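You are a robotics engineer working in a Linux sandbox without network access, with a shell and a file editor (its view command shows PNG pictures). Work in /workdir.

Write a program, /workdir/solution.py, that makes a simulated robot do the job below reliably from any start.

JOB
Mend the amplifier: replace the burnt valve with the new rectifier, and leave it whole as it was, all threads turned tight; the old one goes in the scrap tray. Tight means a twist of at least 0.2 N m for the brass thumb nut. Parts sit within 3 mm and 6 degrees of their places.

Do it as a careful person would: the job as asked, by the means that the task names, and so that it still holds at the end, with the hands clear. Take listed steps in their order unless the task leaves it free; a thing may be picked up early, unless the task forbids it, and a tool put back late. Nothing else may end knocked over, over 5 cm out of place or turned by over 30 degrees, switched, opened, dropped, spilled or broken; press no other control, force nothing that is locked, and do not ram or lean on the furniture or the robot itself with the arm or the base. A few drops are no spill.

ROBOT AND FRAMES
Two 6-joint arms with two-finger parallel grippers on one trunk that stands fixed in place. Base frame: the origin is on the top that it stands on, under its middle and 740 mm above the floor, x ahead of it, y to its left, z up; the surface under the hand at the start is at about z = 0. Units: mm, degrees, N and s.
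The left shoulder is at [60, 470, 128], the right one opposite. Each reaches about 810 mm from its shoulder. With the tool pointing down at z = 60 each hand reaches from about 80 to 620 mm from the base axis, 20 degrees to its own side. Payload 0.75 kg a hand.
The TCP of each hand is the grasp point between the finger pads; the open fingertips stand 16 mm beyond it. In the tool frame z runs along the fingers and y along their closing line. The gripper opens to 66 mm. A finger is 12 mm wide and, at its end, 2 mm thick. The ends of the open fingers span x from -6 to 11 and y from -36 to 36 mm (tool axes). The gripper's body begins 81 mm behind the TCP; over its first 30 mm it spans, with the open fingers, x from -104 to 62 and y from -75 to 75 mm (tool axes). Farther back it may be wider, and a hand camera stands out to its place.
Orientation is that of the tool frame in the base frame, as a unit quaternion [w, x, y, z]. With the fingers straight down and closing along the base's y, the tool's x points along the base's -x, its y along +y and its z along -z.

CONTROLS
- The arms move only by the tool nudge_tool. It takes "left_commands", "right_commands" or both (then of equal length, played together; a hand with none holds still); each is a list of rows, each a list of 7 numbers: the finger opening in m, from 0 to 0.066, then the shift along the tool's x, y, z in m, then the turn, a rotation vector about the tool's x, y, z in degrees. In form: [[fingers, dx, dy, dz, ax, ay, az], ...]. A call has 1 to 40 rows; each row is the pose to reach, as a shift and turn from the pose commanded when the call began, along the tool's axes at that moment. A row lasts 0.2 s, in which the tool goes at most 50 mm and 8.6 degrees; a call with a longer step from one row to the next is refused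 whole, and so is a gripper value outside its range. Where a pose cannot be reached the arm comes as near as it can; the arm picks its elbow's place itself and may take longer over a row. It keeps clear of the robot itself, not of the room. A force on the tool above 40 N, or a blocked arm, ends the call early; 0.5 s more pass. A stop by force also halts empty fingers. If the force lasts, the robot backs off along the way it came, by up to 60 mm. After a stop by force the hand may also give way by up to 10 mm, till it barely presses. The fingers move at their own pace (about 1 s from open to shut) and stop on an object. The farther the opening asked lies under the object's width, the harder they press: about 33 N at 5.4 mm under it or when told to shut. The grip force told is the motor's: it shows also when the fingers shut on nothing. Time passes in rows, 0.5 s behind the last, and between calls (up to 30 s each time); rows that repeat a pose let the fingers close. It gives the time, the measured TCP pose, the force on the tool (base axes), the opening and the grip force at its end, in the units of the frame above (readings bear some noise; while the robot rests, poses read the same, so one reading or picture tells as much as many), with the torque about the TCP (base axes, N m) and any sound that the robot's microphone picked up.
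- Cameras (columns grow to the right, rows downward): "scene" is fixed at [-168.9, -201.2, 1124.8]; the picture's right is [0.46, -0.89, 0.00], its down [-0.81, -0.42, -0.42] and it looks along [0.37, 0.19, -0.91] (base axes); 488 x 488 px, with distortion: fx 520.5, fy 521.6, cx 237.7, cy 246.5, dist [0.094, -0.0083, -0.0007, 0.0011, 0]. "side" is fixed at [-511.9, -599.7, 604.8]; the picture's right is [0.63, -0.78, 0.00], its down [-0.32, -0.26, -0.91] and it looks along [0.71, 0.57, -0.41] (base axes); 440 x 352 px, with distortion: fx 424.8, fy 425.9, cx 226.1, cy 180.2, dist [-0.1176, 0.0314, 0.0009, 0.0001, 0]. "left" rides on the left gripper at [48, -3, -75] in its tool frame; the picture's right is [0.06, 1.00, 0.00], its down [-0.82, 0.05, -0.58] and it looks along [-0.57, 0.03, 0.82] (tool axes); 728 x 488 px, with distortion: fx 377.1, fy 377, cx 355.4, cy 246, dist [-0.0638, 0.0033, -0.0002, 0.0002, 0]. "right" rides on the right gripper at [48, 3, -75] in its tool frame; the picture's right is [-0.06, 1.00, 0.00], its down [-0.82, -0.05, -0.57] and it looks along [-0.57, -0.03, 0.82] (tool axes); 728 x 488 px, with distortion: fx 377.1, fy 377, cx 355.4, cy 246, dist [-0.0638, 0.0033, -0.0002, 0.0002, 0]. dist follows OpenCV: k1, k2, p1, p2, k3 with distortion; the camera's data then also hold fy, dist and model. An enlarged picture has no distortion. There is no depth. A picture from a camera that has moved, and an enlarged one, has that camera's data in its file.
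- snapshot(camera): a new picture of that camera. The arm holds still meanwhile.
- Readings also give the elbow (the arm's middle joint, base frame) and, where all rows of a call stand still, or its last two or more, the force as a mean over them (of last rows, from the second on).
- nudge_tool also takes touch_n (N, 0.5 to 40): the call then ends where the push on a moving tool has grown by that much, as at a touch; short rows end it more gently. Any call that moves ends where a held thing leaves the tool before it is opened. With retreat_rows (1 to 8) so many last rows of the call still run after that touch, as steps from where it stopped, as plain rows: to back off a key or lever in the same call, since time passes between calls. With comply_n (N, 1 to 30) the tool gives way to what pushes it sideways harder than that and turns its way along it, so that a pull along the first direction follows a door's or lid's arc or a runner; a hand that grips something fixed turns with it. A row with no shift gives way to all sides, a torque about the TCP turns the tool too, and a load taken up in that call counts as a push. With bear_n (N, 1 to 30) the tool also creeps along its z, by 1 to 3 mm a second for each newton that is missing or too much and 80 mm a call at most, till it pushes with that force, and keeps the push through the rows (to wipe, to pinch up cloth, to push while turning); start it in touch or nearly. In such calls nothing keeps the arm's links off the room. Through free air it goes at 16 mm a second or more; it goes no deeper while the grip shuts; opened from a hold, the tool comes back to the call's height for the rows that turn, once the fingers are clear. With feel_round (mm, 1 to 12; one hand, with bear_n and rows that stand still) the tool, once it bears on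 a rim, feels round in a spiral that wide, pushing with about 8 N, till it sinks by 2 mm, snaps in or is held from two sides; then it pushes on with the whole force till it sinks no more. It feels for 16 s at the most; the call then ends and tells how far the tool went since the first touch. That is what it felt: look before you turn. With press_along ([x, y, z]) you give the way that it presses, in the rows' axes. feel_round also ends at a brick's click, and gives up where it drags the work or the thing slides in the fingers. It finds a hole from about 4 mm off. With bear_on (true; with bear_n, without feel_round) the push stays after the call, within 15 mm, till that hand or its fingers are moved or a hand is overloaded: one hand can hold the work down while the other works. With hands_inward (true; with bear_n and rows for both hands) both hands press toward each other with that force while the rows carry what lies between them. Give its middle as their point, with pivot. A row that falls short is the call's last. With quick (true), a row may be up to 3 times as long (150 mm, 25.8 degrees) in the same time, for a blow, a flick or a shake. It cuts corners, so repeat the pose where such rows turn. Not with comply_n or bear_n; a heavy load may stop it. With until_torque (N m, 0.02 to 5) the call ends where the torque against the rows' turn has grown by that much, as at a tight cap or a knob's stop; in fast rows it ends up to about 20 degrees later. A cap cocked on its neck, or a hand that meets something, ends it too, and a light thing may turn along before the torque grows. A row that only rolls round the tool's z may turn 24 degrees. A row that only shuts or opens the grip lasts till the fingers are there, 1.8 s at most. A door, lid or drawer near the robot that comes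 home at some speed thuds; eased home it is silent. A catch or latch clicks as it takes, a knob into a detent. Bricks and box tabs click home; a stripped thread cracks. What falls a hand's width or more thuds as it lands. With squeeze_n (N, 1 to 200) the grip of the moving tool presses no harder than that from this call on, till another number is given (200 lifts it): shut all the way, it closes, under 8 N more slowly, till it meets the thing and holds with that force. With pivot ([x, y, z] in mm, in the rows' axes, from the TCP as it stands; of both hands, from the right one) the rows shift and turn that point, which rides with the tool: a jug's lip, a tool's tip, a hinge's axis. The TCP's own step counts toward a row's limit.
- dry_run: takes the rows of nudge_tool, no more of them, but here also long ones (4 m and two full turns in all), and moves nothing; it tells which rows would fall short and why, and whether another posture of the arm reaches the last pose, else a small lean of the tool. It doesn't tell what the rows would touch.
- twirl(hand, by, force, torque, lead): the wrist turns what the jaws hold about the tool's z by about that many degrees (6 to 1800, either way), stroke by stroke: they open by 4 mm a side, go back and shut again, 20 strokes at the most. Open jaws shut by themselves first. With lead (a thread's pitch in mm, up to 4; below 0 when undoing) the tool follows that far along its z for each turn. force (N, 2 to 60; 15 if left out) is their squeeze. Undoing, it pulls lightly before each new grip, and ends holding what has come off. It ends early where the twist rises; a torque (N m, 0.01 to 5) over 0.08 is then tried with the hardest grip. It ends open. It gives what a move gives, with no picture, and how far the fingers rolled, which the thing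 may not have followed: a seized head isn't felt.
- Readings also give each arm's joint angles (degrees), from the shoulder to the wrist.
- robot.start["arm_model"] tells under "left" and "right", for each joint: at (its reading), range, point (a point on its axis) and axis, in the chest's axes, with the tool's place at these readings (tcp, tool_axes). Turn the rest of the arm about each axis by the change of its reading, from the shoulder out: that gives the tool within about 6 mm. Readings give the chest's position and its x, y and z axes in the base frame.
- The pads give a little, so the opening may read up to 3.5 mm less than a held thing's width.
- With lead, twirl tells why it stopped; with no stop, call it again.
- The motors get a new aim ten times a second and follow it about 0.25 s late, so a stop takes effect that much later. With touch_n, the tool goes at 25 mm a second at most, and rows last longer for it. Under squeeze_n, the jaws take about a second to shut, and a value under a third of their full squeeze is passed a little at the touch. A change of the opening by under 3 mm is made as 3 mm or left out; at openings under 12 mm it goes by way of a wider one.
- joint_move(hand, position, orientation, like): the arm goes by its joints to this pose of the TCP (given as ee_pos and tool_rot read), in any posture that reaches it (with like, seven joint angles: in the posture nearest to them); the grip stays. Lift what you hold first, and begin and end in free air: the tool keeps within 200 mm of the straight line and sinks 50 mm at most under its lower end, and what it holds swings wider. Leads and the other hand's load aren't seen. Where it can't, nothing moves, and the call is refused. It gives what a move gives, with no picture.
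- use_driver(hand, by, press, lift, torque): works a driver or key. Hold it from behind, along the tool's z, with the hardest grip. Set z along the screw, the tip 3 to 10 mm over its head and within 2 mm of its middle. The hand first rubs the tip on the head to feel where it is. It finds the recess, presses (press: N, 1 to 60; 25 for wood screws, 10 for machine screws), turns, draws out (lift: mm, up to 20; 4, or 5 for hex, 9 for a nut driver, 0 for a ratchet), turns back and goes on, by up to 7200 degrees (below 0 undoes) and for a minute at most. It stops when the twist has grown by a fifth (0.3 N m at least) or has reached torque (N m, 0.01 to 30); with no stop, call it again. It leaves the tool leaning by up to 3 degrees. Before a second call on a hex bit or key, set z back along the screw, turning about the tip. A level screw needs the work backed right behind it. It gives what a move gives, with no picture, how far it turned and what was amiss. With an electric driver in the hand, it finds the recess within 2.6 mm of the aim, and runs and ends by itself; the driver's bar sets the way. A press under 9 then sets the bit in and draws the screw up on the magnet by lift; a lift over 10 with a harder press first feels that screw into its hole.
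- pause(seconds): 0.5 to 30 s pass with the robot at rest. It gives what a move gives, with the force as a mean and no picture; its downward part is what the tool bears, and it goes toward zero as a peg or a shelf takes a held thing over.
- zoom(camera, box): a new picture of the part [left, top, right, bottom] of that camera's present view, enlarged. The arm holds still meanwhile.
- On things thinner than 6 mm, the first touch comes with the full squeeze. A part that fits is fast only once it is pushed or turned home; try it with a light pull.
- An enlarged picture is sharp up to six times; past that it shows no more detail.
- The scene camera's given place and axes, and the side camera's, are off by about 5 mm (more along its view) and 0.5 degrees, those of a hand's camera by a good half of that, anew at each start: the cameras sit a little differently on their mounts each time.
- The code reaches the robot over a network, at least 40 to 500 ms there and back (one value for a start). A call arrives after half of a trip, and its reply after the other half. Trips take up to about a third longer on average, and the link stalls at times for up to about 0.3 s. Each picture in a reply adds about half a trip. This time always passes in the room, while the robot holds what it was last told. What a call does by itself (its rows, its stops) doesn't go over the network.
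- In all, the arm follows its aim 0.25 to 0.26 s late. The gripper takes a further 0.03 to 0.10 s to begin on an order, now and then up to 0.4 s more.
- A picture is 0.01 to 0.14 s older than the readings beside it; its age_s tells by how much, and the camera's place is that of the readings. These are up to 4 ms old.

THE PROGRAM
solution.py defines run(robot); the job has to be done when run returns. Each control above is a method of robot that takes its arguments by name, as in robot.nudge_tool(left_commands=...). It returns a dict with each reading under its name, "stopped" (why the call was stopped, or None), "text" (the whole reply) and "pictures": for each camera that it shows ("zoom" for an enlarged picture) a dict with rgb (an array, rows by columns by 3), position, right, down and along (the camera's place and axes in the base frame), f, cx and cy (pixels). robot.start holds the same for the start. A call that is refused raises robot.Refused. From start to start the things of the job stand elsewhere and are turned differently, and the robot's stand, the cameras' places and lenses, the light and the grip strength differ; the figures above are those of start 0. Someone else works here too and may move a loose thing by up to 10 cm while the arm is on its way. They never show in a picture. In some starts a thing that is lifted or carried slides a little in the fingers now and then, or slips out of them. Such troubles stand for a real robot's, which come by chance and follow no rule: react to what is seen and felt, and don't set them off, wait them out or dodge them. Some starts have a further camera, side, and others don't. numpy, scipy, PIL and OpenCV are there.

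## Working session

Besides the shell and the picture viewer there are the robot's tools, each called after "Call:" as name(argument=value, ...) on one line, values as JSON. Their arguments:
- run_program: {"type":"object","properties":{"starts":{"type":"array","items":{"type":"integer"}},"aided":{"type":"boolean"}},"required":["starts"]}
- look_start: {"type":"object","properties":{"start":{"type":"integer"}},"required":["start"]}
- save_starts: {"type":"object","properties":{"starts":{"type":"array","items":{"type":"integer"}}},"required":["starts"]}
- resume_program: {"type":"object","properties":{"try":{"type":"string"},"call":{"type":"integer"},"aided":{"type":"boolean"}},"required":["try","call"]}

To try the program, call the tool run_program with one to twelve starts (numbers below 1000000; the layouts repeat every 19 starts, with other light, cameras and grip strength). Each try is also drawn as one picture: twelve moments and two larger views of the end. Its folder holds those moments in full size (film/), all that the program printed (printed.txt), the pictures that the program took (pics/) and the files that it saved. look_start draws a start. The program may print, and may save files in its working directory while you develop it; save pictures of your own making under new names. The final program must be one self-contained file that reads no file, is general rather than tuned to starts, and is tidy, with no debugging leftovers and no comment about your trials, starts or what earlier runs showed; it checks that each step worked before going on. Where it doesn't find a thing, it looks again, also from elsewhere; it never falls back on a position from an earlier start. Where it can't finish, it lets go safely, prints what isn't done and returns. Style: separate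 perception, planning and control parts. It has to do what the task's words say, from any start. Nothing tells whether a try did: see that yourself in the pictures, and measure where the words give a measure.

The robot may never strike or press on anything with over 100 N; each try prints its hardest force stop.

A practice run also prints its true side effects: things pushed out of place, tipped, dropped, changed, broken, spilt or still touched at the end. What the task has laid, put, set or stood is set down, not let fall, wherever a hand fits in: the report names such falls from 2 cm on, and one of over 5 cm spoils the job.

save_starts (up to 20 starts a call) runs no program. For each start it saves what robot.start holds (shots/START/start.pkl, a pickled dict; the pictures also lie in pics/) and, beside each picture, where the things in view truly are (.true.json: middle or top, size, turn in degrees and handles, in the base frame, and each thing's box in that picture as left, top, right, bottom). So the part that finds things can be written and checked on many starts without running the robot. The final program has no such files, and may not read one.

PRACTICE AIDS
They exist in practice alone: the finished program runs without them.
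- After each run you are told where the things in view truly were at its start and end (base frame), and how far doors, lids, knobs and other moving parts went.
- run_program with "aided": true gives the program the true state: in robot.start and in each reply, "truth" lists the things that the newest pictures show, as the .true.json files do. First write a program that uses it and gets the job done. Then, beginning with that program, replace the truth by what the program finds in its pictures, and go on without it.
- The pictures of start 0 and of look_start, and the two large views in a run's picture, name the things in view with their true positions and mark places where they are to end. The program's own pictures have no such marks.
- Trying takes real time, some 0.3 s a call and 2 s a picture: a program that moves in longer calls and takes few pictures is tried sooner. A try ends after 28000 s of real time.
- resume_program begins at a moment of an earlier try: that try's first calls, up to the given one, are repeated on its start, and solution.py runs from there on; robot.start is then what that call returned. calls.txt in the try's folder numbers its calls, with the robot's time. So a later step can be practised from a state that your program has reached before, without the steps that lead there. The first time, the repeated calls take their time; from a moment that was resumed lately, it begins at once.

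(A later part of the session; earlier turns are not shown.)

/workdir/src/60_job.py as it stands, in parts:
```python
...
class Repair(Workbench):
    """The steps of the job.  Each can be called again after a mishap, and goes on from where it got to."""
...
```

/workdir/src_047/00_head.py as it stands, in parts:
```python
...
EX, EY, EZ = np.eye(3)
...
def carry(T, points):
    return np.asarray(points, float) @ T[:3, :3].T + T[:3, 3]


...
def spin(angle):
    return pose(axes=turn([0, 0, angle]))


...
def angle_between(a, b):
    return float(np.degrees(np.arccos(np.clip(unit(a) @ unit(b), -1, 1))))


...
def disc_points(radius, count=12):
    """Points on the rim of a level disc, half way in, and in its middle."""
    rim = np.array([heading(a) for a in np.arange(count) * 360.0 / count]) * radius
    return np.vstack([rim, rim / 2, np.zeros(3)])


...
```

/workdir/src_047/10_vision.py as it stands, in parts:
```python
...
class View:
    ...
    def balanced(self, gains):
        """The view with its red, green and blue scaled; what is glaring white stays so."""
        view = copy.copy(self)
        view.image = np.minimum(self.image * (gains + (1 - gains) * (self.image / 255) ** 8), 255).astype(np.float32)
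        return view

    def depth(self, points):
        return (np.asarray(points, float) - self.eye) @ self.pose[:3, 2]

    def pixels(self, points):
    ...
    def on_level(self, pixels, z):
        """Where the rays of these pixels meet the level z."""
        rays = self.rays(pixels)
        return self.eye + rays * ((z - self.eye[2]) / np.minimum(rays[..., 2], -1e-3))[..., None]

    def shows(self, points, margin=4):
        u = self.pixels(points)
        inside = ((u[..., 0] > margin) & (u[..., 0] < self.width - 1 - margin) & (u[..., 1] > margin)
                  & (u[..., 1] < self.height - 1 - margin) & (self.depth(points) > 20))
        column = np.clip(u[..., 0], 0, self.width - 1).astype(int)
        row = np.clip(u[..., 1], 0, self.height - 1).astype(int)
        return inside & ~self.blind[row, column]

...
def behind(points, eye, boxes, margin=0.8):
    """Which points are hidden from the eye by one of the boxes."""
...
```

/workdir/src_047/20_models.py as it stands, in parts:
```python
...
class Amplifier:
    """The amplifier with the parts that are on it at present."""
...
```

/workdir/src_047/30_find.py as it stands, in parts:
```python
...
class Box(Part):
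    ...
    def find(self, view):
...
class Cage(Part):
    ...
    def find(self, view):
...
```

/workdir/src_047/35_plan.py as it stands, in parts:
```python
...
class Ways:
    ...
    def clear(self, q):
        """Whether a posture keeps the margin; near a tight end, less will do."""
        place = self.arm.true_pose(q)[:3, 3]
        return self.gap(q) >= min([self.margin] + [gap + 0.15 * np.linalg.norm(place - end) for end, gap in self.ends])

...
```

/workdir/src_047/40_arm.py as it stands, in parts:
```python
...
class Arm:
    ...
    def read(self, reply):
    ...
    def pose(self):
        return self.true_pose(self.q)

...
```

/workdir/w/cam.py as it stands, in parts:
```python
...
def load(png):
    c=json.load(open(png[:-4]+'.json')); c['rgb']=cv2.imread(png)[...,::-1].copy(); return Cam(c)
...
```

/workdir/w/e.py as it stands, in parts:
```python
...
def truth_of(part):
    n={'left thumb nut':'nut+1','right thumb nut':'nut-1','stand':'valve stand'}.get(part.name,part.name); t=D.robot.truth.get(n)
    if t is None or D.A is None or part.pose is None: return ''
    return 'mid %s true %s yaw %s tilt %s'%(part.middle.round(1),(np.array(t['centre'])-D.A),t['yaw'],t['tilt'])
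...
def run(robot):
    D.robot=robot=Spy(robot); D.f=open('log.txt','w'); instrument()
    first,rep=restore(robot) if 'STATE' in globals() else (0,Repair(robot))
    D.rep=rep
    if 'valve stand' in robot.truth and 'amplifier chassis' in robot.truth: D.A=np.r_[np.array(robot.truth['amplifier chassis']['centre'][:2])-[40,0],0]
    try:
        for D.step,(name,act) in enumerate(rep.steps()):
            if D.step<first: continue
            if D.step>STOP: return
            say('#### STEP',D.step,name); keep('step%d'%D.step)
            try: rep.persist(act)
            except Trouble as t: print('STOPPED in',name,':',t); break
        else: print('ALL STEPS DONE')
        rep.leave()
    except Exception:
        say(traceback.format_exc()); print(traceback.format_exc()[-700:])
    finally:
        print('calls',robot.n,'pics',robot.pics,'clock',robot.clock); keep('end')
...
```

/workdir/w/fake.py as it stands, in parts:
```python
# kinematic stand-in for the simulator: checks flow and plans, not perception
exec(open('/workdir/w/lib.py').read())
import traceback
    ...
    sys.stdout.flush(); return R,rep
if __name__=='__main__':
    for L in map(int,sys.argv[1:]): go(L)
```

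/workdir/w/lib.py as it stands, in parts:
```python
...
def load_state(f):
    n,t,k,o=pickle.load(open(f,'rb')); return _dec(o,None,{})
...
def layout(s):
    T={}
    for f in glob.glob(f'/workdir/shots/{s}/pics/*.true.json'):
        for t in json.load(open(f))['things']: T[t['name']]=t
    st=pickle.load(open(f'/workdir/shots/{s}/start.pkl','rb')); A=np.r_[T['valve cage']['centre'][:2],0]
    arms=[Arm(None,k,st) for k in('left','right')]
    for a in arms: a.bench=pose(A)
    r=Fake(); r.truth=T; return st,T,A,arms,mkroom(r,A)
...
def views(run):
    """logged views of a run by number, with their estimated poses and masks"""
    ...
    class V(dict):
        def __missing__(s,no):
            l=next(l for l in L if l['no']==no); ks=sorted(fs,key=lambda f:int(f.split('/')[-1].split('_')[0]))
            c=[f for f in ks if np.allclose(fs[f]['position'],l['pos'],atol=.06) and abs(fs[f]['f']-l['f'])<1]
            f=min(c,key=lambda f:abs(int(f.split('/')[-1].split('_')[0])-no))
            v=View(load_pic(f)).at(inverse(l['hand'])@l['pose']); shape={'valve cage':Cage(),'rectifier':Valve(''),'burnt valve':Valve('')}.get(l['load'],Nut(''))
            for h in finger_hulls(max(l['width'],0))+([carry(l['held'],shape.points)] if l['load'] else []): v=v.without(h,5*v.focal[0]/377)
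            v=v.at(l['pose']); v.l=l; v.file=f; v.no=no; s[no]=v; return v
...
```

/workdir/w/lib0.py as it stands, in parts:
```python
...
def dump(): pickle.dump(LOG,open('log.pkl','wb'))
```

View /tmp/m.png

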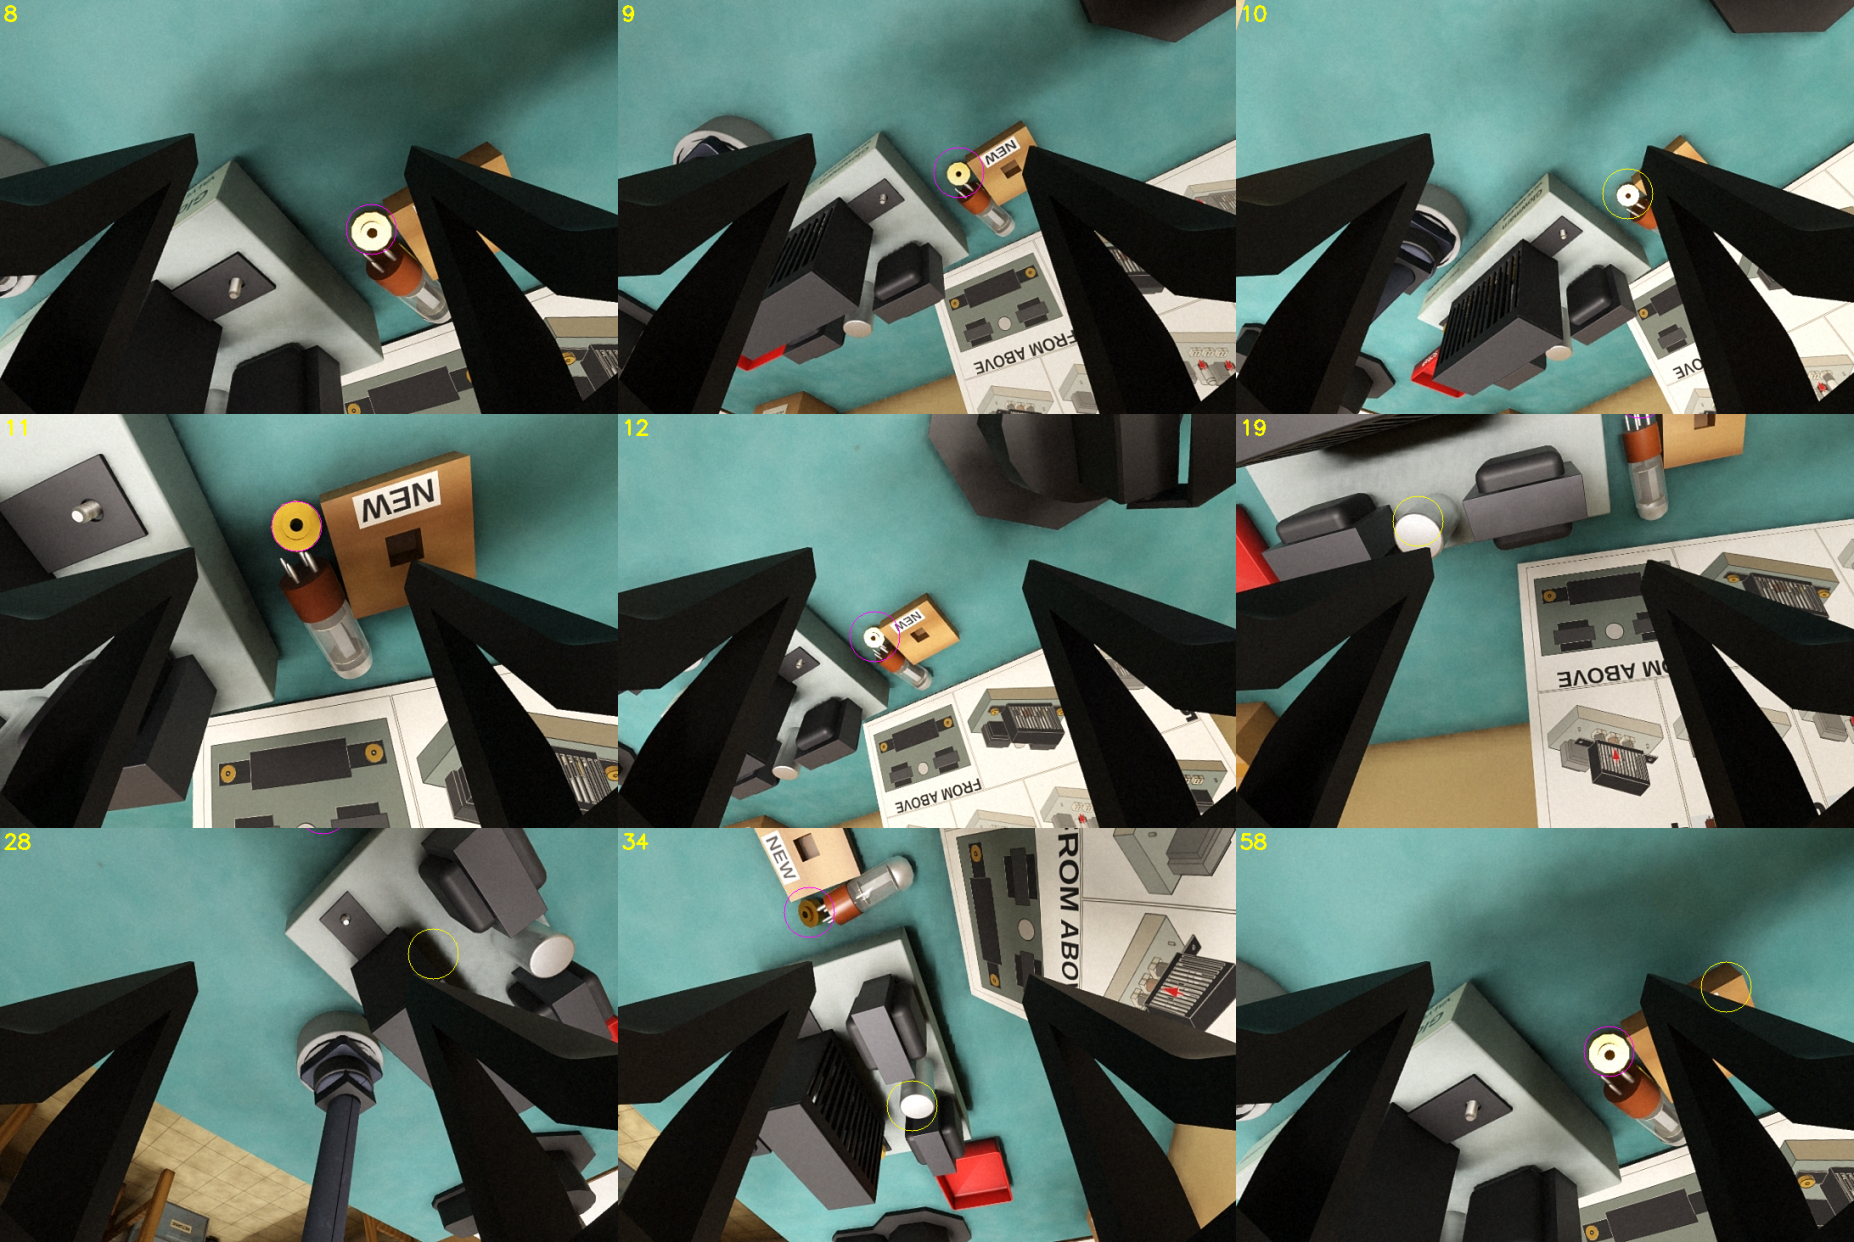

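```bash
cd /workdir; cat src/10_vision.py
```

```text
# ======================================================================================
# Perception: cameras and the fit of edge models to pictures
# ======================================================================================

class View:
    """A picture with its lens and its camera's pose; `blind` masks what hides the scene."""

    def __init__(self, picture):
        self.image = np.asarray(picture["rgb"], np.float32)
        self.height, self.width = self.image.shape[:2]
        u, _, v = np.linalg.svd(np.array([picture[k] for k in ("right", "down", "along")], float).T)
        self.pose = pose(picture["position"], u @ v)
        self.focal = np.array([picture["f"], picture.get("fy") or picture["f"]], float)
        self.centre = np.array([picture["cx"], picture["cy"]], float)
        dist = picture.get("dist")
        self.dist = np.zeros(5) if dist is None else np.asarray(dist, float)
        self.blind = np.zeros((self.height, self.width), bool)

    @property
    def eye(self):
        return self.pose[:3, 3]

    def at(self, new_pose):
        view = copy.copy(self)
        view.pose = new_pose
        return view

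    def unmasked(self):
        view = copy.copy(self)
        view.blind = np.zeros_like(self.blind)
        return view

    def balanced(self, gains):
        """The view with its red, green and blue scaled; what is glaring white stays so."""
        view = copy.copy(self)
        view.image = np.minimum(self.image * (gains + (1 - gains) * (self.image / 255) ** 8), 255).astype(np.float32)
        return view

    def depth(self, points):
        return (np.asarray(points, float) - self.eye) @ self.pose[:3, 2]

    def pixels(self, points):
        d = (np.asarray(points, float) - self.eye) @ self.pose[:3, :3]
        z = np.maximum(d[..., 2], 1.0)
        x, y = d[..., 0] / z, d[..., 1] / z
        k1, k2, p1, p2 = self.dist[:4]
        r2 = np.minimum(x * x + y * y, 2.0)
        gain = 1 + k1 * r2 + k2 * r2 * r2
        bent = np.stack([x * gain + 2 * p1 * x * y + p2 * (r2 + 2 * x * x),
                         y * gain + 2 * p2 * x * y + p1 * (r2 + 2 * y * y)], -1)
        return bent * self.focal + self.centre

    def rays(self, pixels):
        flat = (np.asarray(pixels, float) - self.centre) / self.focal
        flat = cv2.undistortPoints(flat.reshape(-1, 1, 2), np.eye(3), self.dist).reshape(flat.shape)
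        return unit(np.concatenate([flat, np.ones(flat.shape[:-1] + (1,))], -1) @ self.pose[:3, :3].T)

    def on_level(self, pixels, z):
        """Where the rays of these pixels meet the level z."""
        rays = self.rays(pixels)
        return self.eye + rays * ((z - self.eye[2]) / np.minimum(rays[..., 2], -1e-3))[..., None]

    def shows(self, points, margin=4):
        u = self.pixels(points)
        inside = ((u[..., 0] > margin) & (u[..., 0] < self.width - 1 - margin) & (u[..., 1] > margin)
                  & (u[..., 1] < self.height - 1 - margin) & (self.depth(points) > 20))
        column = np.clip(u[..., 0], 0, self.width - 1).astype(int)
        row = np.clip(u[..., 1], 0, self.height - 1).astype(int)
        return inside & ~self.blind[row, column]

    def outline(self, points, grow=0):
        """A mask of the convex hull of these points in the picture."""
        mask = np.zeros((self.height, self.width), np.uint8)
        hull = cv2.convexHull(np.clip(self.pixels(points), -2e4, 2e4).astype(np.int32))
        cv2.fillConvexPoly(mask, hull, 1)
        if grow:
            cv2.polylines(mask, [hull], True, 1, 2 * int(grow) + 1)
        return mask > 0

    def without(self, points, grow=4):
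        """The view with the convex hull of these points masked."""
        view = copy.copy(self)
        view.blind = self.blind | self.outline(points, grow)
        return view

    def colours(self, points):
        return sample(self.image, self.pixels(points))

    def mask(self, *colours):
        """The pixels that have one of these colours: ranges of hue, saturation and value."""
        hue, saturation, value = cv2.split(cv2.cvtColor(cv2.blur(self.image, (3, 3)) / 255, cv2.COLOR_RGB2HSV))
        mask = np.zeros(hue.shape, bool)
        for (h0, h1), (s0, s1), (v0, v1) in colours:
            mask |= (((hue - h0) % 360 <= h1 - h0) & (saturation >= s0) & (saturation <= s1)
                     & (value >= v0) & (value <= v1))
        return mask & ~self.blind

    def painted(self, *colours):
        """The view in black and grey: grey where it has one of these colours."""
        view = copy.copy(self)
        view.image = cv2.blur(np.dstack([self.mask(*colours).astype(np.float32) * 200] * 3), (3, 3))
        return view

    def patches(self, colours, z, areas):
        """The middles, on the level z, of the patches of these colours whose size in mm2 is within `areas`."""
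        mask = cv2.morphologyEx(self.mask(*colours).astype(np.uint8), cv2.MORPH_CLOSE, np.ones((5, 5), np.uint8))
        _, _, stats, middles = cv2.connectedComponentsWithStats(mask)
        if len(middles) < 2:
            return []
        points = self.on_level(middles[1:], z)
        sizes = stats[1:, cv2.CC_STAT_AREA] * (self.depth(points) / self.focal[0]) ** 2
        return list(points[(sizes > areas[0]) & (sizes < areas[1]) & (self.depth(points) < 620)])


def sample(image, pixels):
    flat = np.asarray(pixels, np.float32).reshape(-1, 2)
    count = len(flat)
    flat = np.vstack([flat, np.zeros((-count % 1024, 2), np.float32)]).reshape(-1, 1024, 2)
    values = cv2.remap(image, flat, None, cv2.INTER_LINEAR, borderMode=cv2.BORDER_REPLICATE)
    return values.reshape((-1,) + image.shape[2:])[:count].reshape(np.shape(pixels)[:-1] + image.shape[2:])


# An edge model is an array with a row for each sample: its point, the edge's direction, the
# outward normal and a polarity (1: darker inside, -1: lighter inside, 0: either).

def edge_rows(points, along, outward, polarity):
    points = np.asarray(points, float)
    return np.c_[points, np.broadcast_to(along, points.shape), np.broadcast_to(outward, points.shape),
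                 np.full(len(points), float(polarity))]


def line_edges(a, b, outward, polarity, count):
    a, b = np.asarray(a, float), np.asarray(b, float)
    shares = (np.arange(count)[:, None] + 0.5) / count
    return edge_rows(a + shares * (b - a), unit(b - a), outward, polarity)


def ring_edges(centre, radius, polarity=0, count=24):
    out = np.array([heading(a) for a in np.arange(count) * 360.0 / count])
    return edge_rows(np.asarray(centre, float) + radius * out, np.cross(EZ, out), out, polarity)


def flank_edges(centre, radius, z0, z1, eye, polarity=0, count=8):
    """The two outlines of an upright cylinder."""
    centre = np.array([centre[0], centre[1], 0.0])
    toward = (eye - centre) * [1, 1, 0]
    spread = np.degrees(np.arccos(min(radius / (np.linalg.norm(toward) + 1e-9), 1.0)))
    rows = []
    for sign in (-1, 1):
        out = heading(bearing(toward) + sign * spread)
        foot = centre + radius * out
        rows.append(line_edges(foot + z0 * EZ, foot + z1 * EZ, out, polarity, count))
    return np.vstack(rows)


def box_edges(box, eye, polarity=0, rounding=0.0, spacing=4.0, creases=False):
    """The outline of a box as seen from `eye`, and its near edges if `creases`."""
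    corners = np.array(box, float)
    rows = [np.zeros((0, 10))]
    for axis in range(3):
        a, b = [i for i in range(3) if i != axis]
        length = corners[1, axis] - corners[0, axis] - 2 * rounding - 2
        count = int(length / spacing)
        for side_a, side_b in ((0, 0), (0, 1), (1, 0), (1, 1)):
            na, nb = np.eye(3)[a] * (2 * side_a - 1), np.eye(3)[b] * (2 * side_b - 1)
            start = np.zeros(3)
            start[[axis, a, b]] = corners[0, axis] + rounding + 1, corners[side_a, a], corners[side_b, b]
            facing = int((eye - start) @ na > 0) + int((eye - start) @ nb > 0)
            if count < 1 or facing == 0 or (facing == 2 and not creases):
                continue
            out = unit(na + nb if facing == 2 else np.cross(np.eye(3)[axis], eye - start))
            out *= np.sign(out @ (na + nb))
            if nb[2] >= 0:
                start += rounding * (out - na - nb)
            rows.append(line_edges(start, start + length * np.eye(3)[axis], out, polarity * (facing == 1), count))
    return np.vstack(rows)


def behind(points, eye, boxes, margin=0.8):
    """Which points are hidden from the eye by one of the boxes."""
    hidden = np.zeros(len(points), bool)
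    sight = eye - points
    sight = np.where(abs(sight) < 1e-9, 1e-9, sight)
    for low, high in boxes:
        t0, t1 = (np.add(low, margin) - points) / sight, (np.subtract(high, margin) - points) / sight
        enter, leave = np.minimum(t0, t1).max(1), np.maximum(t0, t1).min(1)
        hidden |= (enter < leave) & (leave > 0) & (enter < 1)
    return hidden


def edge_normals(view, rows):
    """The pixels of edge samples, and their outward normals in the picture."""
    pixels = view.pixels(rows[:, :3])
    along = unit(view.pixels(rows[:, :3] + 0.1 * rows[:, 3:6]) - pixels)
    normals = np.c_[along[:, 1], -along[:, 0]]
    outward = view.pixels(rows[:, :3] + 0.1 * rows[:, 6:9]) - pixels
    return pixels, normals * np.where((outward * normals).sum(1) < 0, -1, 1)[:, None]


def seen_edges(view, model, T):
    """The samples of a model at pose T that a view shows, with their pixels and normals."""
    local = view.at(inverse(T) @ view.pose)
    rows, boxes = model(local.eye)
    rows = rows[local.shows(rows[:, :3]) & ~behind(rows[:, :3], local.eye, boxes)]
    return (rows,) + edge_normals(local, rows)


def nearest_edges(image, pixels, normals, polarity, reach):
    """How far along each normal the likeliest edge lies, and a weight for its contrast."""
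    offsets = np.arange(-reach - 1, reach + 1.01)
    along = np.c_[-normals[:, 1], normals[:, 0]]
    line = pixels[:, None] + offsets[None, :, None] * normals[:, None]
    profile = sum(sample(image, line + k * along[:, None]) for k in (-1.5, 0, 1.5)) / 3
    slope, offsets = (profile[:, 2:] - profile[:, :-2]) / 2, offsets[1:-1]
    size = np.where(polarity[:, None] * slope.mean(2) < 0, 0, np.sqrt((slope ** 2).mean(2)))
    contrast = size / np.sqrt(profile[:, 1:-1].mean(2) + 12)
    peak = np.zeros(size.shape, bool)
    peak[:, 1:-1] = (size[:, 1:-1] >= size[:, :-2]) & (size[:, 1:-1] > size[:, 2:])
    merit = peak * np.minimum(contrast, 1 + 0.2 * contrast) * np.exp(-0.5 * (offsets / (0.8 * reach)) ** 2)
    n, i = np.arange(len(pixels)), merit.argmax(1).clip(1, len(offsets) - 2)
    before, top, after = size[n, i - 1], size[n, i], size[n, i + 1]
    fine = np.clip(0.5 * (before - after) / np.minimum(before - 2 * top + after, -1e-6), -0.5, 0.5)
    return offsets[i] + fine, peak[n, i] * np.clip((contrast[n, i] - 0.15) / 0.4, 0, 1)


class Fit:
    """Parameters that lay a model on pictures; `support` is the share of samples, glare aside, on an edge."""

    def __init__(self, x, cov, support=0.0, count=0):
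        self.x, self.cov, self.support, self.count = x, cov, support, count

    def good(self, support=0.55, count=25):
        return self.support >= support and self.count >= count


def fit_edges(views, model, place, spread, reaches, start=None):
    """Find x so that the model at the pose place(x) lies on the edges of the views.

    `spread` holds the standard deviations (or the covariance) of x about zero, and
    `reaches` how many pixels far each round looks.
    """
    spread = np.asarray(spread, float)
    prior = np.linalg.inv(spread) if spread.ndim == 2 else np.diag(spread ** -2.0)
    x = np.zeros(len(prior)) if start is None else np.array(start, float)
    for reach in reaches:
        found = []
        for view in views:
            rows, pixels, normals = seen_edges(view, model, place(x))
            if len(rows):
                offsets, weights = nearest_edges(view.image, pixels, normals, rows[:, 9], reach)
                found.append((view, rows[:, :3], pixels + offsets[:, None] * normals, normals, weights))
        if not found:
            return Fit(x, np.linalg.inv(prior))

        def misses(x):
            T = place(x)
            return np.concatenate([((goal - view.pixels(carry(T, points))) * normals).sum(1)
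                                   for view, points, goal, normals, _ in found])

        weights, scale = np.concatenate([f[4] for f in found]), max(0.5, reach / 5)
        for _ in range(3):
            miss = misses(x)
            slopes = np.stack([(miss - misses(x + 0.01 * e)) / 0.01 for e in np.eye(len(x))], 1)
            w = weights / (scale ** 2 + miss ** 2) / 4
            normal = slopes.T @ (slopes * w[:, None]) + prior
            x = x + np.linalg.solve(normal, slopes.T @ (w * miss) - prior @ x)
    on_edge = (abs(misses(x)) < max(1.0, reaches[-1] / 3)) & (weights > 0.3)
    glaring = np.concatenate([view.colours(carry(place(x), points)).min(1) > 240 for view, points, *_ in found])
    telling = max((on_edge | ~glaring).sum(), 0.6 * len(on_edge))
    return Fit(x, np.linalg.inv(normal), float(on_edge.sum() / telling), int(on_edge.sum()))


class Slopes:
    """Smoothed colour gradients of a view, to score many placements of a model at once."""

    def __init__(self, view, blur):
        self.view = view
        smooth = cv2.GaussianBlur(np.sqrt(view.image + 8), (0, 0), blur) * (blur / 2.5)
        self.gx, self.gy = cv2.Sobel(smooth, -1, 1, 0) / 8, cv2.Sobel(smooth, -1, 0, 1) / 8
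        for g in (self.gx, self.gy):
            g[view.blind] = 0
            g[[0, -1]] = 0
            g[:, [0, -1]] = 0

    def score(self, pixels, normals, polarity):
        column = np.clip(pixels[..., 0] + 0.5, 0, self.view.width - 1).astype(int)
        row = np.clip(pixels[..., 1] + 0.5, 0, self.view.height - 1).astype(int)
        gx, gy = self.gx[row, column], self.gy[row, column]
        nx, ny = normals[:, 0, None].astype(np.float32), normals[:, 1, None].astype(np.float32)
        across, along = gx * nx + gy * ny, gx * ny - gy * nx
        size = np.sqrt((across ** 2).mean(-1)) * (across.mean(-1) * polarity >= 0)
        return np.clip((size - 2 * np.sqrt((along ** 2).mean(-1))) / 0.15, 0, 1).mean(-1)


def search_camera_turn(view, model, span=10.0, roll=8.0):
    """The turn of a camera, about its own axes, that best lays a model on its picture."""
    rows, _, normals = seen_edges(view, model, np.eye(4))
    if len(rows) < 20:
        return np.zeros(3)
    every = len(rows) // 200 + 1
    rows, normals = rows[::every], normals[::every]
    slopes, local = Slopes(view, 2.5), view.at(np.eye(4))
    points = carry(inverse(view.pose), rows[:, :3])
    tilts = np.arange(-span, span + 0.01, np.degrees(4 / view.focal[0]))
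    best = (-1.0, np.zeros(3))
    for twist in np.arange(-roll, roll + 0.01, 2.0):
        turns = np.array([(a, b, twist) for a in tilts for b in tilts])
        moved = points @ Rotation.from_rotvec(np.radians(turns)).as_matrix()
        scores = slopes.score(local.pixels(moved), normals, rows[:, 9])
        if scores.max() > best[0]:
            best = (scores.max(), turns[scores.argmax()])
    return best[1]


def refit(views, model, guess, spread, reach=20, finest=2):
    """The pose near a guess that lays the model on the views, and its fit."""
    reaches = [r for r in (30, 20, 12, 8, 5, 3, 2) if finest <= r <= reach]
    fit = fit_edges(views, model, lambda x: guess @ step(x), np.maximum(spread, 0.01), reaches)
    return guess @ step(fit.x), fit


def search_places(views, model, middle, span, yaws, spacing):
    """Poses of a model on the level of `middle` that suit the views, the likeliest first."""
    ticks = [np.arange(-half, half + 0.01, spacing) for half in span]
    shifts = np.stack(np.meshgrid(*ticks, [0.0], indexing="ij"), -1).reshape(-1, 3) + middle
    cells = np.round((shifts - middle) / 160).astype(int) @ [1, 100, 0]
    scores = np.zeros((len(yaws), len(shifts)))
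    for view in views:
        slopes = Slopes(view, np.clip(0.6 * spacing * view.focal[0] / np.linalg.norm(view.eye - middle), 1, 8))
        for (i, yaw), cell in itertools.product(enumerate(yaws), np.unique(cells)):
            near = shifts[cells == cell]
            local = view.at(inverse(pose(near.mean(0)) @ spin(yaw)) @ view.pose)
            rows, boxes = model(local.eye)
            rows = rows[~behind(rows[:, :3], local.eye, boxes)]
            rows = rows[::len(rows) // 120 + 1]
            normals = edge_normals(local, rows)[1]
            points = carry(spin(yaw), rows[:, :3]) + near[:, None]
            scores[i, cells == cell] += slopes.score(view.pixels(points), normals, rows[:, 9])
    while scores.max() > 0:
        i, j = np.unravel_index(scores.argmax(), scores.shape)
        yield pose(shifts[j]) @ spin(yaws[i])
        scores[np.ix_(abs(yaws - yaws[i]) < 15, np.linalg.norm(shifts - shifts[j], axis=1) < 4 * spacing)] = 0


def search_shift(view, model, guess, reach):
    """The guess shifted sideways, by up to `reach`, to where the model suits the view best."""
    rows, _, normals = seen_edges(view, model, guess)
    if not len(rows):
        return guess
    shifts = grid_points((0, 0), reach, 1.0)
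    scores = Slopes(view, 3.0).score(view.pixels(carry(guess, rows[:, :3]) + shifts[:, None]), normals, rows[:, 9])
    return shifted(guess, shifts[scores.argmax()])


def find_outline(views, model, middle, span, yaws, count):
    """The pose of a model that stands on the level of `middle` within `span` of it, or None."""
    found = [refit(views, model, guess, [10, 10, 2, 0.5, 0.5, 6], 20, 8)
             for guess in itertools.islice(search_places(views, model, middle, span, yaws, 8), 3)]
    found = [(fit.count, level(T)) for T, fit in found if fit.good(0.7, count)]
    return max(found, key=lambda pair: pair[0])[1] if found else None
```

```bash
cd /workdir; sed -n '/^def nut_model/,/^def valve_model/p' src/20_models.py | head -60; grep -n "^def \|^class " src/20_models.py src/30_find.py; sed -n '/^def refit/,/^def /p;/^def share_of_floor/,/^def /p;/^class Amplifier/,/^def /p' src/20_models.py src/30_find.py; ls -d runs/*/views.pkl | wc -l; du -sh runs
```

```text
def nut_model(eye):
    """A thumb nut whose hub stands at the origin: from above its top's rim and its bore, else all of it."""
    if unit(eye)[2] < 0.6:
        return whole_nut_model(eye)
    top = NUT_HEIGHT * EZ
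    return np.vstack([ring_edges(top, NUT_RADIUS - 0.35, 0, 48), ring_edges(top, 3.2, 1, 24)]), []


def whole_nut_model(eye):
    rows = []
    for radius, z0, z1, count in ((NUT_RADIUS - 0.35, NUT_HUB, NUT_HEIGHT, 36), (HUB_RADIUS, 0, NUT_HUB, 20)):
        rows.append(flank_edges((0, 0), radius, z0 + 0.5, z1 - 0.5, eye, 0, int((z1 - z0) * np.hypot(*unit(eye)[:2]))))
        for z, end in ((z0, -1), (z1, 1)):
            ring = ring_edges(z * EZ, radius, 0, count)
            sight = unit(eye - ring[:, :3])
            facing = (ring[:, 6:9] * sight).sum(1) > 0.2
            rows.append(ring[facing | ((end * sight[:, 2] > 0.1) & (radius > HUB_RADIUS or end < 0))])
    if abs(unit(eye)[2]) > 0.25:
        rows.append(ring_edges(NUT_HEIGHT * (eye[2] > 0) * EZ, 3.2, 1, 24))
    rows = np.vstack(rows)
    sight = eye - rows[:, :3]
    crossing = rows[:, :2] + sight[:, :2] * ((NUT_HUB - rows[:, 2]) / sight[:, 2])[:, None]
    hidden = (eye[2] > NUT_HUB) & (np.linalg.norm(crossing, axis=1) < NUT_RADIUS - 1)
    return rows[~hidden | (rows[:, 2] > NUT_HUB)], []


def base_model(eye):
    """A valve's base: its flanks, and its two rims as far as they show."""
    rows = [flank_edges((0, 0), BASE_RADIUS, PIN_LENGTH + 1, BASE_TOP - 1, eye, 0, 12)]
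    for z in (PIN_LENGTH, BASE_TOP):
        rim = ring_edges((0, 0, z), BASE_RADIUS, 0, 60)
        rows.append(rim[(rim[:, 6:9] * unit(eye - rim[:, :3])).sum(1) > 0.05])
    return np.vstack(rows), []


def valve_model(eye):
src/20_models.py:48:def seated_valve(socket):
src/20_models.py:52:def on_stud(end, z):
src/20_models.py:56:def ground(point):
src/20_models.py:62:def cage_model(eye):
src/20_models.py:70:def flange_model(eye):
src/20_models.py:79:def held_cage_model(eye):
src/20_models.py:85:def box_model(box):
src/20_models.py:90:def leaflet_model(eye):
src/20_models.py:98:def nut_model(eye):
src/20_models.py:106:def whole_nut_model(eye):
src/20_models.py:124:def base_model(eye):
src/20_models.py:133:def valve_model(eye):
src/20_models.py:146:class Amplifier:
src/20_models.py:170:def finger_model(opening):
src/20_models.py:184:def finger_hulls(opening):
src/30_find.py:7:def find_amplifier(views):
src/30_find.py:20:def white_balance(view, amplifier):
src/30_find.py:29:def find_leaflet(view):
src/30_find.py:36:def find_held_cage(wholes, closes, guess):
src/30_find.py:51:def share_of(view, colours, points):
src/30_find.py:56:def share_of_floor(view, middle, radius):
src/30_find.py:61:def valve_skin(view, valve, z0, z1):
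src/30_find.py:68:def dome_skin(view, valve):
src/30_find.py:77:def find_burnt_socket(view):
src/30_find.py:90:def stripe_bearing(view, valve):
src/30_find.py:108:class Mat:
src/30_find.py:124:class Part:
src/30_find.py:158:class Box(Part):
src/30_find.py:184:class Cage(Part):
src/30_find.py:205:class Nut(Part):
src/30_find.py:244:class Valve(Part):
src/30_find.py:307:def lying_pose(point, axis, along):
src/30_find.py:313:def lying_valve(base, direction):
class Amplifier:
    """The amplifier with the parts that are on it at present."""

    def __init__(self):
        self.cage = np.eye(4)
        self.nuts = {1: NUT_SEAT_Z, -1: NUT_SEAT_Z}
        self.valves = {-1, 0, 1}

    def __call__(self, eye):
        rows = [box_edges(CHASSIS, eye, 0, 2.0, 5.0, True), ring_edges((95, 0, 109.6), 16.4)]
        rows += [box_edges(core, eye, 1) for core in CORES]
        boxes = [((-44, -139, 0), (124, 139, 49.5)), CAPACITOR] + CORES + BELLS
        if self.cage is not None:
            edges, solids = cage_model(eye)
            rows.append(np.c_[carry(self.cage, edges[:, :3]), edges[:, 3:]])
            boxes += solids
        else:
            rows += [box_edges(socket, eye, 0, 0.0, 2.0, True) for socket in SOCKETS]
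            boxes += SOCKETS + [((-14, k * SOCKET_Y - 14, SOCKET_Z), (14, k * SOCKET_Y + 14, 143)) for k in self.valves]
        for end, z in self.nuts.items():
            boxes.append(((-13, end * STUD_Y - 13, z), (13, end * STUD_Y + 13, z + NUT_HEIGHT)))
        return np.vstack(rows), boxes


def finger_model(opening):
def share_of_floor(view, middle, radius):
    """The share of a ring round a point at which the view shows the mat or the tray."""
    return share_of(view, [MAT, PALE_MAT, RED], middle * [1, 1, 0] + disc_points(radius)[:12])


def valve_skin(view, valve, z0, z1):
104
5.4G	runs
```

```bash
cd /workdir; cat > w/nutset.py <<'E'
exec(open('/workdir/w/lib.py').read())
import random
items=[]
for d in sorted(glob.glob('/workdir/runs/*/views.pkl')):
    run=d.split('/')[-2]
    if int(run[:3])<25: continue
    try:
        V=views(run); R=load_state(sorted(glob.glob(f'/workdir/runs/{run}/st_*.pkl'))[-1])
        bal={a.side:a.balance for a in R.arms}
    except Exception as e: print(run,'skip',repr(e)[:60]); continue
    for l in V.L:
        if l['f']>450 or 'truth' not in l or 'amplifier chassis' not in l['truth'] or 'parts' not in l: continue
        if l['load'] and 'nut' in l['load']: continue
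        A=np.r_[np.array(l['truth']['amplifier chassis']['centre'][:2])-[40,0],0]
        nuts=[(np.array(l['truth'][k]['centre'])-A,l['truth'][k]['tilt']) for k in('nut+1','nut-1') if k in l['truth']]
        P=l['pose']; kind='none'
        for c,tilt in nuts:
            d_=(c-P[:3,3])@P[:3,:3]
            if d_[2]>20 and abs(d_[0]/d_[2])<.9 and abs(d_[1]/d_[2])<.6 and d_[2]<480:
                onstud=abs(c[0])<4 and abs(abs(c[1])-112)<4
                k='stud' if onstud else 'up' if tilt<5 and c[2]<20 else 'odd'
                kind=max(kind,k,key=['none','stud','up','odd'].index)
        st=l['truth'].get('valve stand'); 
        items.append(dict(run=run,no=l['no'],kind=kind,nuts=nuts,bal=bal[l['side']],stand=None if st is None else pose((np.array(st['centre'])-A)*[1,1,0])@spin(st['yaw']+90),parts=l['parts'],amp=l['amp'],load=l['load']))
from collections import Counter
print(Counter(i['kind'] for i in items), Counter(i['run'] for i in items if i['kind']=='odd'))
pickle.dump(items,open('/workdir/w/nutset.pkl','wb'))
E
OMP_NUM_THREADS=1 python3 w/nutset.py; grep -n "def look\b" -A14 src/40_arm.py; grep -n "def view\b" -A10 src/40_arm.py
```

```text
025_start57 skip AttributeError("'Arm' object has no attribute 'balance'")
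025_start58 skip AttributeError("'Arm' object has no attribute 'balance'")
025_start59 skip AttributeError("'Arm' object has no attribute 'balance'")
025_start60 skip AttributeError("'Arm' object has no attribute 'balance'")
025_start61 skip AttributeError("'Arm' object has no attribute 'balance'")
025_start62 skip AttributeError("'Arm' object has no attribute 'balance'")
025_start63 skip AttributeError("'Arm' object has no attribute 'balance'")
025_start71 skip AttributeError("'Arm' object has no attribute 'balance'")
029_start60 skip AttributeError("'Arm' object has no attribute 'balance'")
030_start60 skip AttributeError("'Arm' object has no attribute 'balance'")
031_start60 skip AttributeError("'Arm' object has no attribute 'balance'")
032_start57 skip AttributeError("'Arm' object has no attribute 'balance'")
032_start60 skip AttributeError("'Arm' object has no attribute 'balance'")
032_start61 skip AttributeError("'Arm' object has no attribute 'balance'")
032_start63 skip AttributeError("'Arm' object has no attribute 'balance'")
032_start65 skip AttributeError("'Arm' object has no attribute 'balance'")
032_start66 skip AttributeError("'Arm' object has no attribute 'balance'")
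032_start67 skip AttributeError("'Arm' object has no attribute 'balance'")
032_start68 skip AttributeError("'Arm' object has no attribute 'balance'")
032_start69 skip AttributeError("'Arm' object has no attribute 'balance'")
032_start70 skip AttributeError("'Arm' object has no attribute 'balance'")
032_start72 skip AttributeError("'Arm' object has no attribute 'balance'")
032_start73 skip AttributeError("'Arm' object has no attribute 'balance'")
033_start69 skip AttributeError("'Arm' object has no attribute 'balance'")
034_start67 skip AttributeError("'Arm' object has no attribute 'balance'")
034_start68 skip AttributeError("'Arm' object has no attribute 'balance'")
034_start74 skip AttributeError("'Arm' object has no attribute 'balance'")
034_start75 skip AttributeError("'Arm' object has no attribute 'balance'")
034_start76 skip AttributeError("'Arm' object has no attribute 'balance'")
034_start77 skip AttributeError("'Arm' object has no attribute 'balance'")
034_start78 skip AttributeError("'Arm' object has no attribute 'balance'")
034_start79 skip AttributeError("'Arm' object has no attribute 'balance'")
034_start80 skip AttributeError("'Arm' object has no attribute 'balance'")
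034_start81 skip AttributeError("'Arm' object has no attribute 'balance'")
034_start82 skip AttributeError("'Arm' object has no attribute 'balance'")
034_start83 skip AttributeError("'Arm' object has no attribute 'balance'")
039_start76 skip AttributeError("'Arm' object has no attribute 'balance'")
040_start76 skip AttributeError("'Arm' object has no attribute 'balance'")
041_start76 skip AttributeError("'Arm' object has no attribute 'balance'")
042_start76 skip AttributeError("'Arm' object has no attribute 'balance'")
043_start107 skip AttributeError("'Arm' object has no attribute 'balance'")
043_start112 skip AttributeError("'Arm' object has no attribute 'balance'")
043_start122 skip AttributeError("'Arm' object has no attribute 'balance'")
043_start132 skip AttributeError("'Arm' object has no attribute 'balance'")
043_start144 skip AttributeError("'Arm' object has no attribute 'balance'")
043_start154 skip AttributeError("'Arm' object has no attribute 'balance'")
043_start171 skip AttributeError("'Arm' object has no attribute 'balance'")
043_start76 skip AttributeError("'Arm' object has no attribute 'balance'")
043_start78 skip AttributeError("'Arm' object has no attribute 'balance'")
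043_start79 skip AttributeError("'Arm' object has no attribute 'balance'")
Counter({'up': 1517, 'stud': 846, 'none': 601, 'odd': 86}) Counter({'048_start109': 82, '047_start109': 4})
115:    def look(self):
116-        self.last_view = self.view(self.picture())
117-        return self.last_view
118-
119-    def look_closely(self, point, radius):
120-        """An enlarged view of what lies within `radius` of a point."""
121-        whole = self.last_view.at(self.pose @ self.mount)
122-        middle = whole.pixels(point)
123-        half = max(radius * whole.focal[0] / max(whole.depth(point), 20.0), whole.height / 12)
124-        half = min(half, whole.height / 2) * np.array([whole.width / whole.height, 1])
125-        middle = np.clip(middle, half, np.array([whole.width, whole.height]) - half)
126-        box = [int(round(v)) for v in np.r_[middle - half, middle + half]]
127-        return self.view(self.robot.zoom(camera=self.side, box=box)["pictures"]["zoom"])
128-
129-    def calibrate_mount(self, pictures):
103:    def view(self, picture):
104-        view = View(picture)
105-        self.locate(view.pose @ inverse(self.rated_mount))
106-        view = view.at(self.mount).balanced(self.balance)
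107-        hulls = finger_hulls(max(self.width, 0.0))
108-        for hull in hulls + ([] if self.load is None else [carry(self.held, self.load.points)]):
109-            view = view.without(hull, 5 * view.focal[0] / 377)
110-        return view.at(self.pose @ self.mount)
111-
112-    def picture(self):
113-        return self.robot.snapshot(camera=self.side)["pictures"][self.side]
```

```bash
cd /workdir; sed -i "s/bal={a.side:a.balance for a in R.arms}/bal={a.side:getattr(a,'balance',np.ones(3)) for a in R.arms}/" w/nutset.py; OMP_NUM_THREADS=1 python3 w/nutset.py
cat > w/nuteval.py <<'E'
exec(open('/workdir/w/lib.py').read())
import random, multiprocessing as mp
items=pickle.load(open('/workdir/w/nutset.pkl','rb'))
random.seed(1)
def pick(kind,n): l=[i for i in items if i['kind']==kind]; random.shuffle(l); return l[:n]
_V={}
def getv(i):
    if i['run'] not in _V: _V.clear(); _V[i['run']]=views(i['run'])
    V=_V[i['run']]; v=V[i['no']].balanced(i['bal']); V.clear(); return v
def mk(i):
    R=Repair.__new__(Repair)
    class Rb: start=pickle.load(open('/workdir/shots/100/start.pkl','rb'))
    global _R
    try: R=_R
    except NameError: R=_R=Repair(Rb)
    R.stand.pose=i['stand']; R.cage.pose=i['parts']['valve cage']; R.burnt.pose=i['parts']['burnt valve']; R.rectifier.pose=i['parts']['rectifier']
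    for p in (R.cage,R.burnt,R.rectifier):
        if p.name==i['load']: p.pose=None
    R.nuts[-1].pose=None; n=R.nuts[1]; n.lost=True
    return R,n
def one(i):
    try: v=getv(i)
    except ValueError: return None
    R,n=mk(i); amp=Amplifier(); amp.__dict__.update(i['amp']); amp.nuts={}
    vis=[(c,t) for c,t in i['nuts'] if v.shows(c+disc_points(12)).all() and v.depth(c)<450 and not behind(c[None]+4*EZ,v.eye,amp(v.eye)[1])[0]]
    n.pose=pose(v.on_level((v.width/2,v.height/4),0.)+[37,11,60])
    t=time.process_time(); T=n.find(v); t=time.process_time()-t
    if T is None: res='miss' if vis else 'ok-'; err=None
    else:
        m=carry(T,n.centre); c,tilt=min(i['nuts'],key=lambda ct:np.linalg.norm(ct[0]-m)) if i['nuts'] else (np.ones(3)*999,0)
        e=np.linalg.norm(c-m); tl=angle_between(T[:3,2],EZ); err=(m.round(0),round(e,1),round(tl),tilt)
        res='FALSE' if e>16 else 'ok+' if abs(tl-tilt)<35 else 'orient'
    return i['run'],i['no'],i['kind'],res,err,t,[(c,t_,round(v.depth(c))) for c,t_ in vis]
if __name__=='__main__':
    sel=sorted(pick('odd',200)+pick('up',220)+pick('stud',60)+pick('none',80),key=lambda i:(i['run'],i['no']))
    with mp.Pool(2) as p: out=[o for o in p.map(one,sel,8) if o]
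    from collections import Counter
    for k in('odd','up','stud','none'): print(k,dict(Counter(o[3] for o in out if o[2]==k)))
    print('cpu',np.mean([o[5] for o in out]),max(o[5] for o in out))
    pickle.dump(out,open(sys.argv[1],'wb'))
E
OMP_NUM_THREADS=1 timeout 570 python3 w/nuteval.py /tmp/n0.pkl
```

```text
Counter({'up': 2950, 'stud': 1646, 'none': 1201, 'odd': 187}) Counter({'048_start109': 82, '025_start63': 34, '043_start112': 32, '031_start60': 10, '025_start57': 9, '032_start65': 8, '043_start144': 8, '047_start109': 4})
odd {'miss': 43, 'ok+': 83, 'orient': 8, 'ok-': 50, 'FALSE': 3}
up {'ok+': 130, 'ok-': 81, 'miss': 7, 'FALSE': 1, 'orient': 1}
stud {'miss': 16, 'ok+': 39, 'ok-': 3, 'FALSE': 1, 'orient': 1}
none {'ok+': 17, 'ok-': 62, 'miss': 1}
cpu 1.0150423876544796 3.8425976219999995
```

```bash
cd /workdir; cat > w/nutshow.py <<'E'
__name__='x'
exec(open('/workdir/w/nuteval.py').read())
out=pickle.load(open(sys.argv[1],'rb')); kinds=sys.argv[2].split(',')
bad=[o for o in out if o[3] in kinds and o[2]!='stud']; print(len(bad))
if len(bad)>60: bad=bad[::len(bad)//60+1]
ims=[]
for o in bad:
    i=next(i for i in items if i['run']==o[0] and i['no']==o[1]); v=getv(i)
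    c=o[4][0] if o[3]!='miss' else o[6][0][0]; p=v.pixels(np.array(c,float)); r=max(int(40*v.focal[0]/v.depth(c)),20)
    im=cv2.getRectSubPix(v.image.astype(np.uint8)[:,:,::-1].copy(),(2*r,2*r),(float(p[0]),float(p[1]))); im=cv2.resize(im,(170,170))
    cv2.putText(im,'%s %d'%(o[0].replace('_start','/'),o[1]),(2,12),0,.45,(255,0,255),1); cv2.putText(im,'%s d%d %s'%(o[3],v.depth(c),'' if o[4] is None else '%d/%d'%o[4][2:]),(2,165),0,.45,(255,0,255),1); ims.append(im)
cols=10; ims+=[ims[0]*0]*(-len(ims)%cols); cv2.imwrite('/tmp/m.png',np.vstack([np.hstack(ims[k:k+cols]) for k in range(0,len(ims),cols)]))
E
OMP_NUM_THREADS=1 python3 w/nutshow.py /tmp/n0.pkl miss,FALSE,orient
```

```text
64
```

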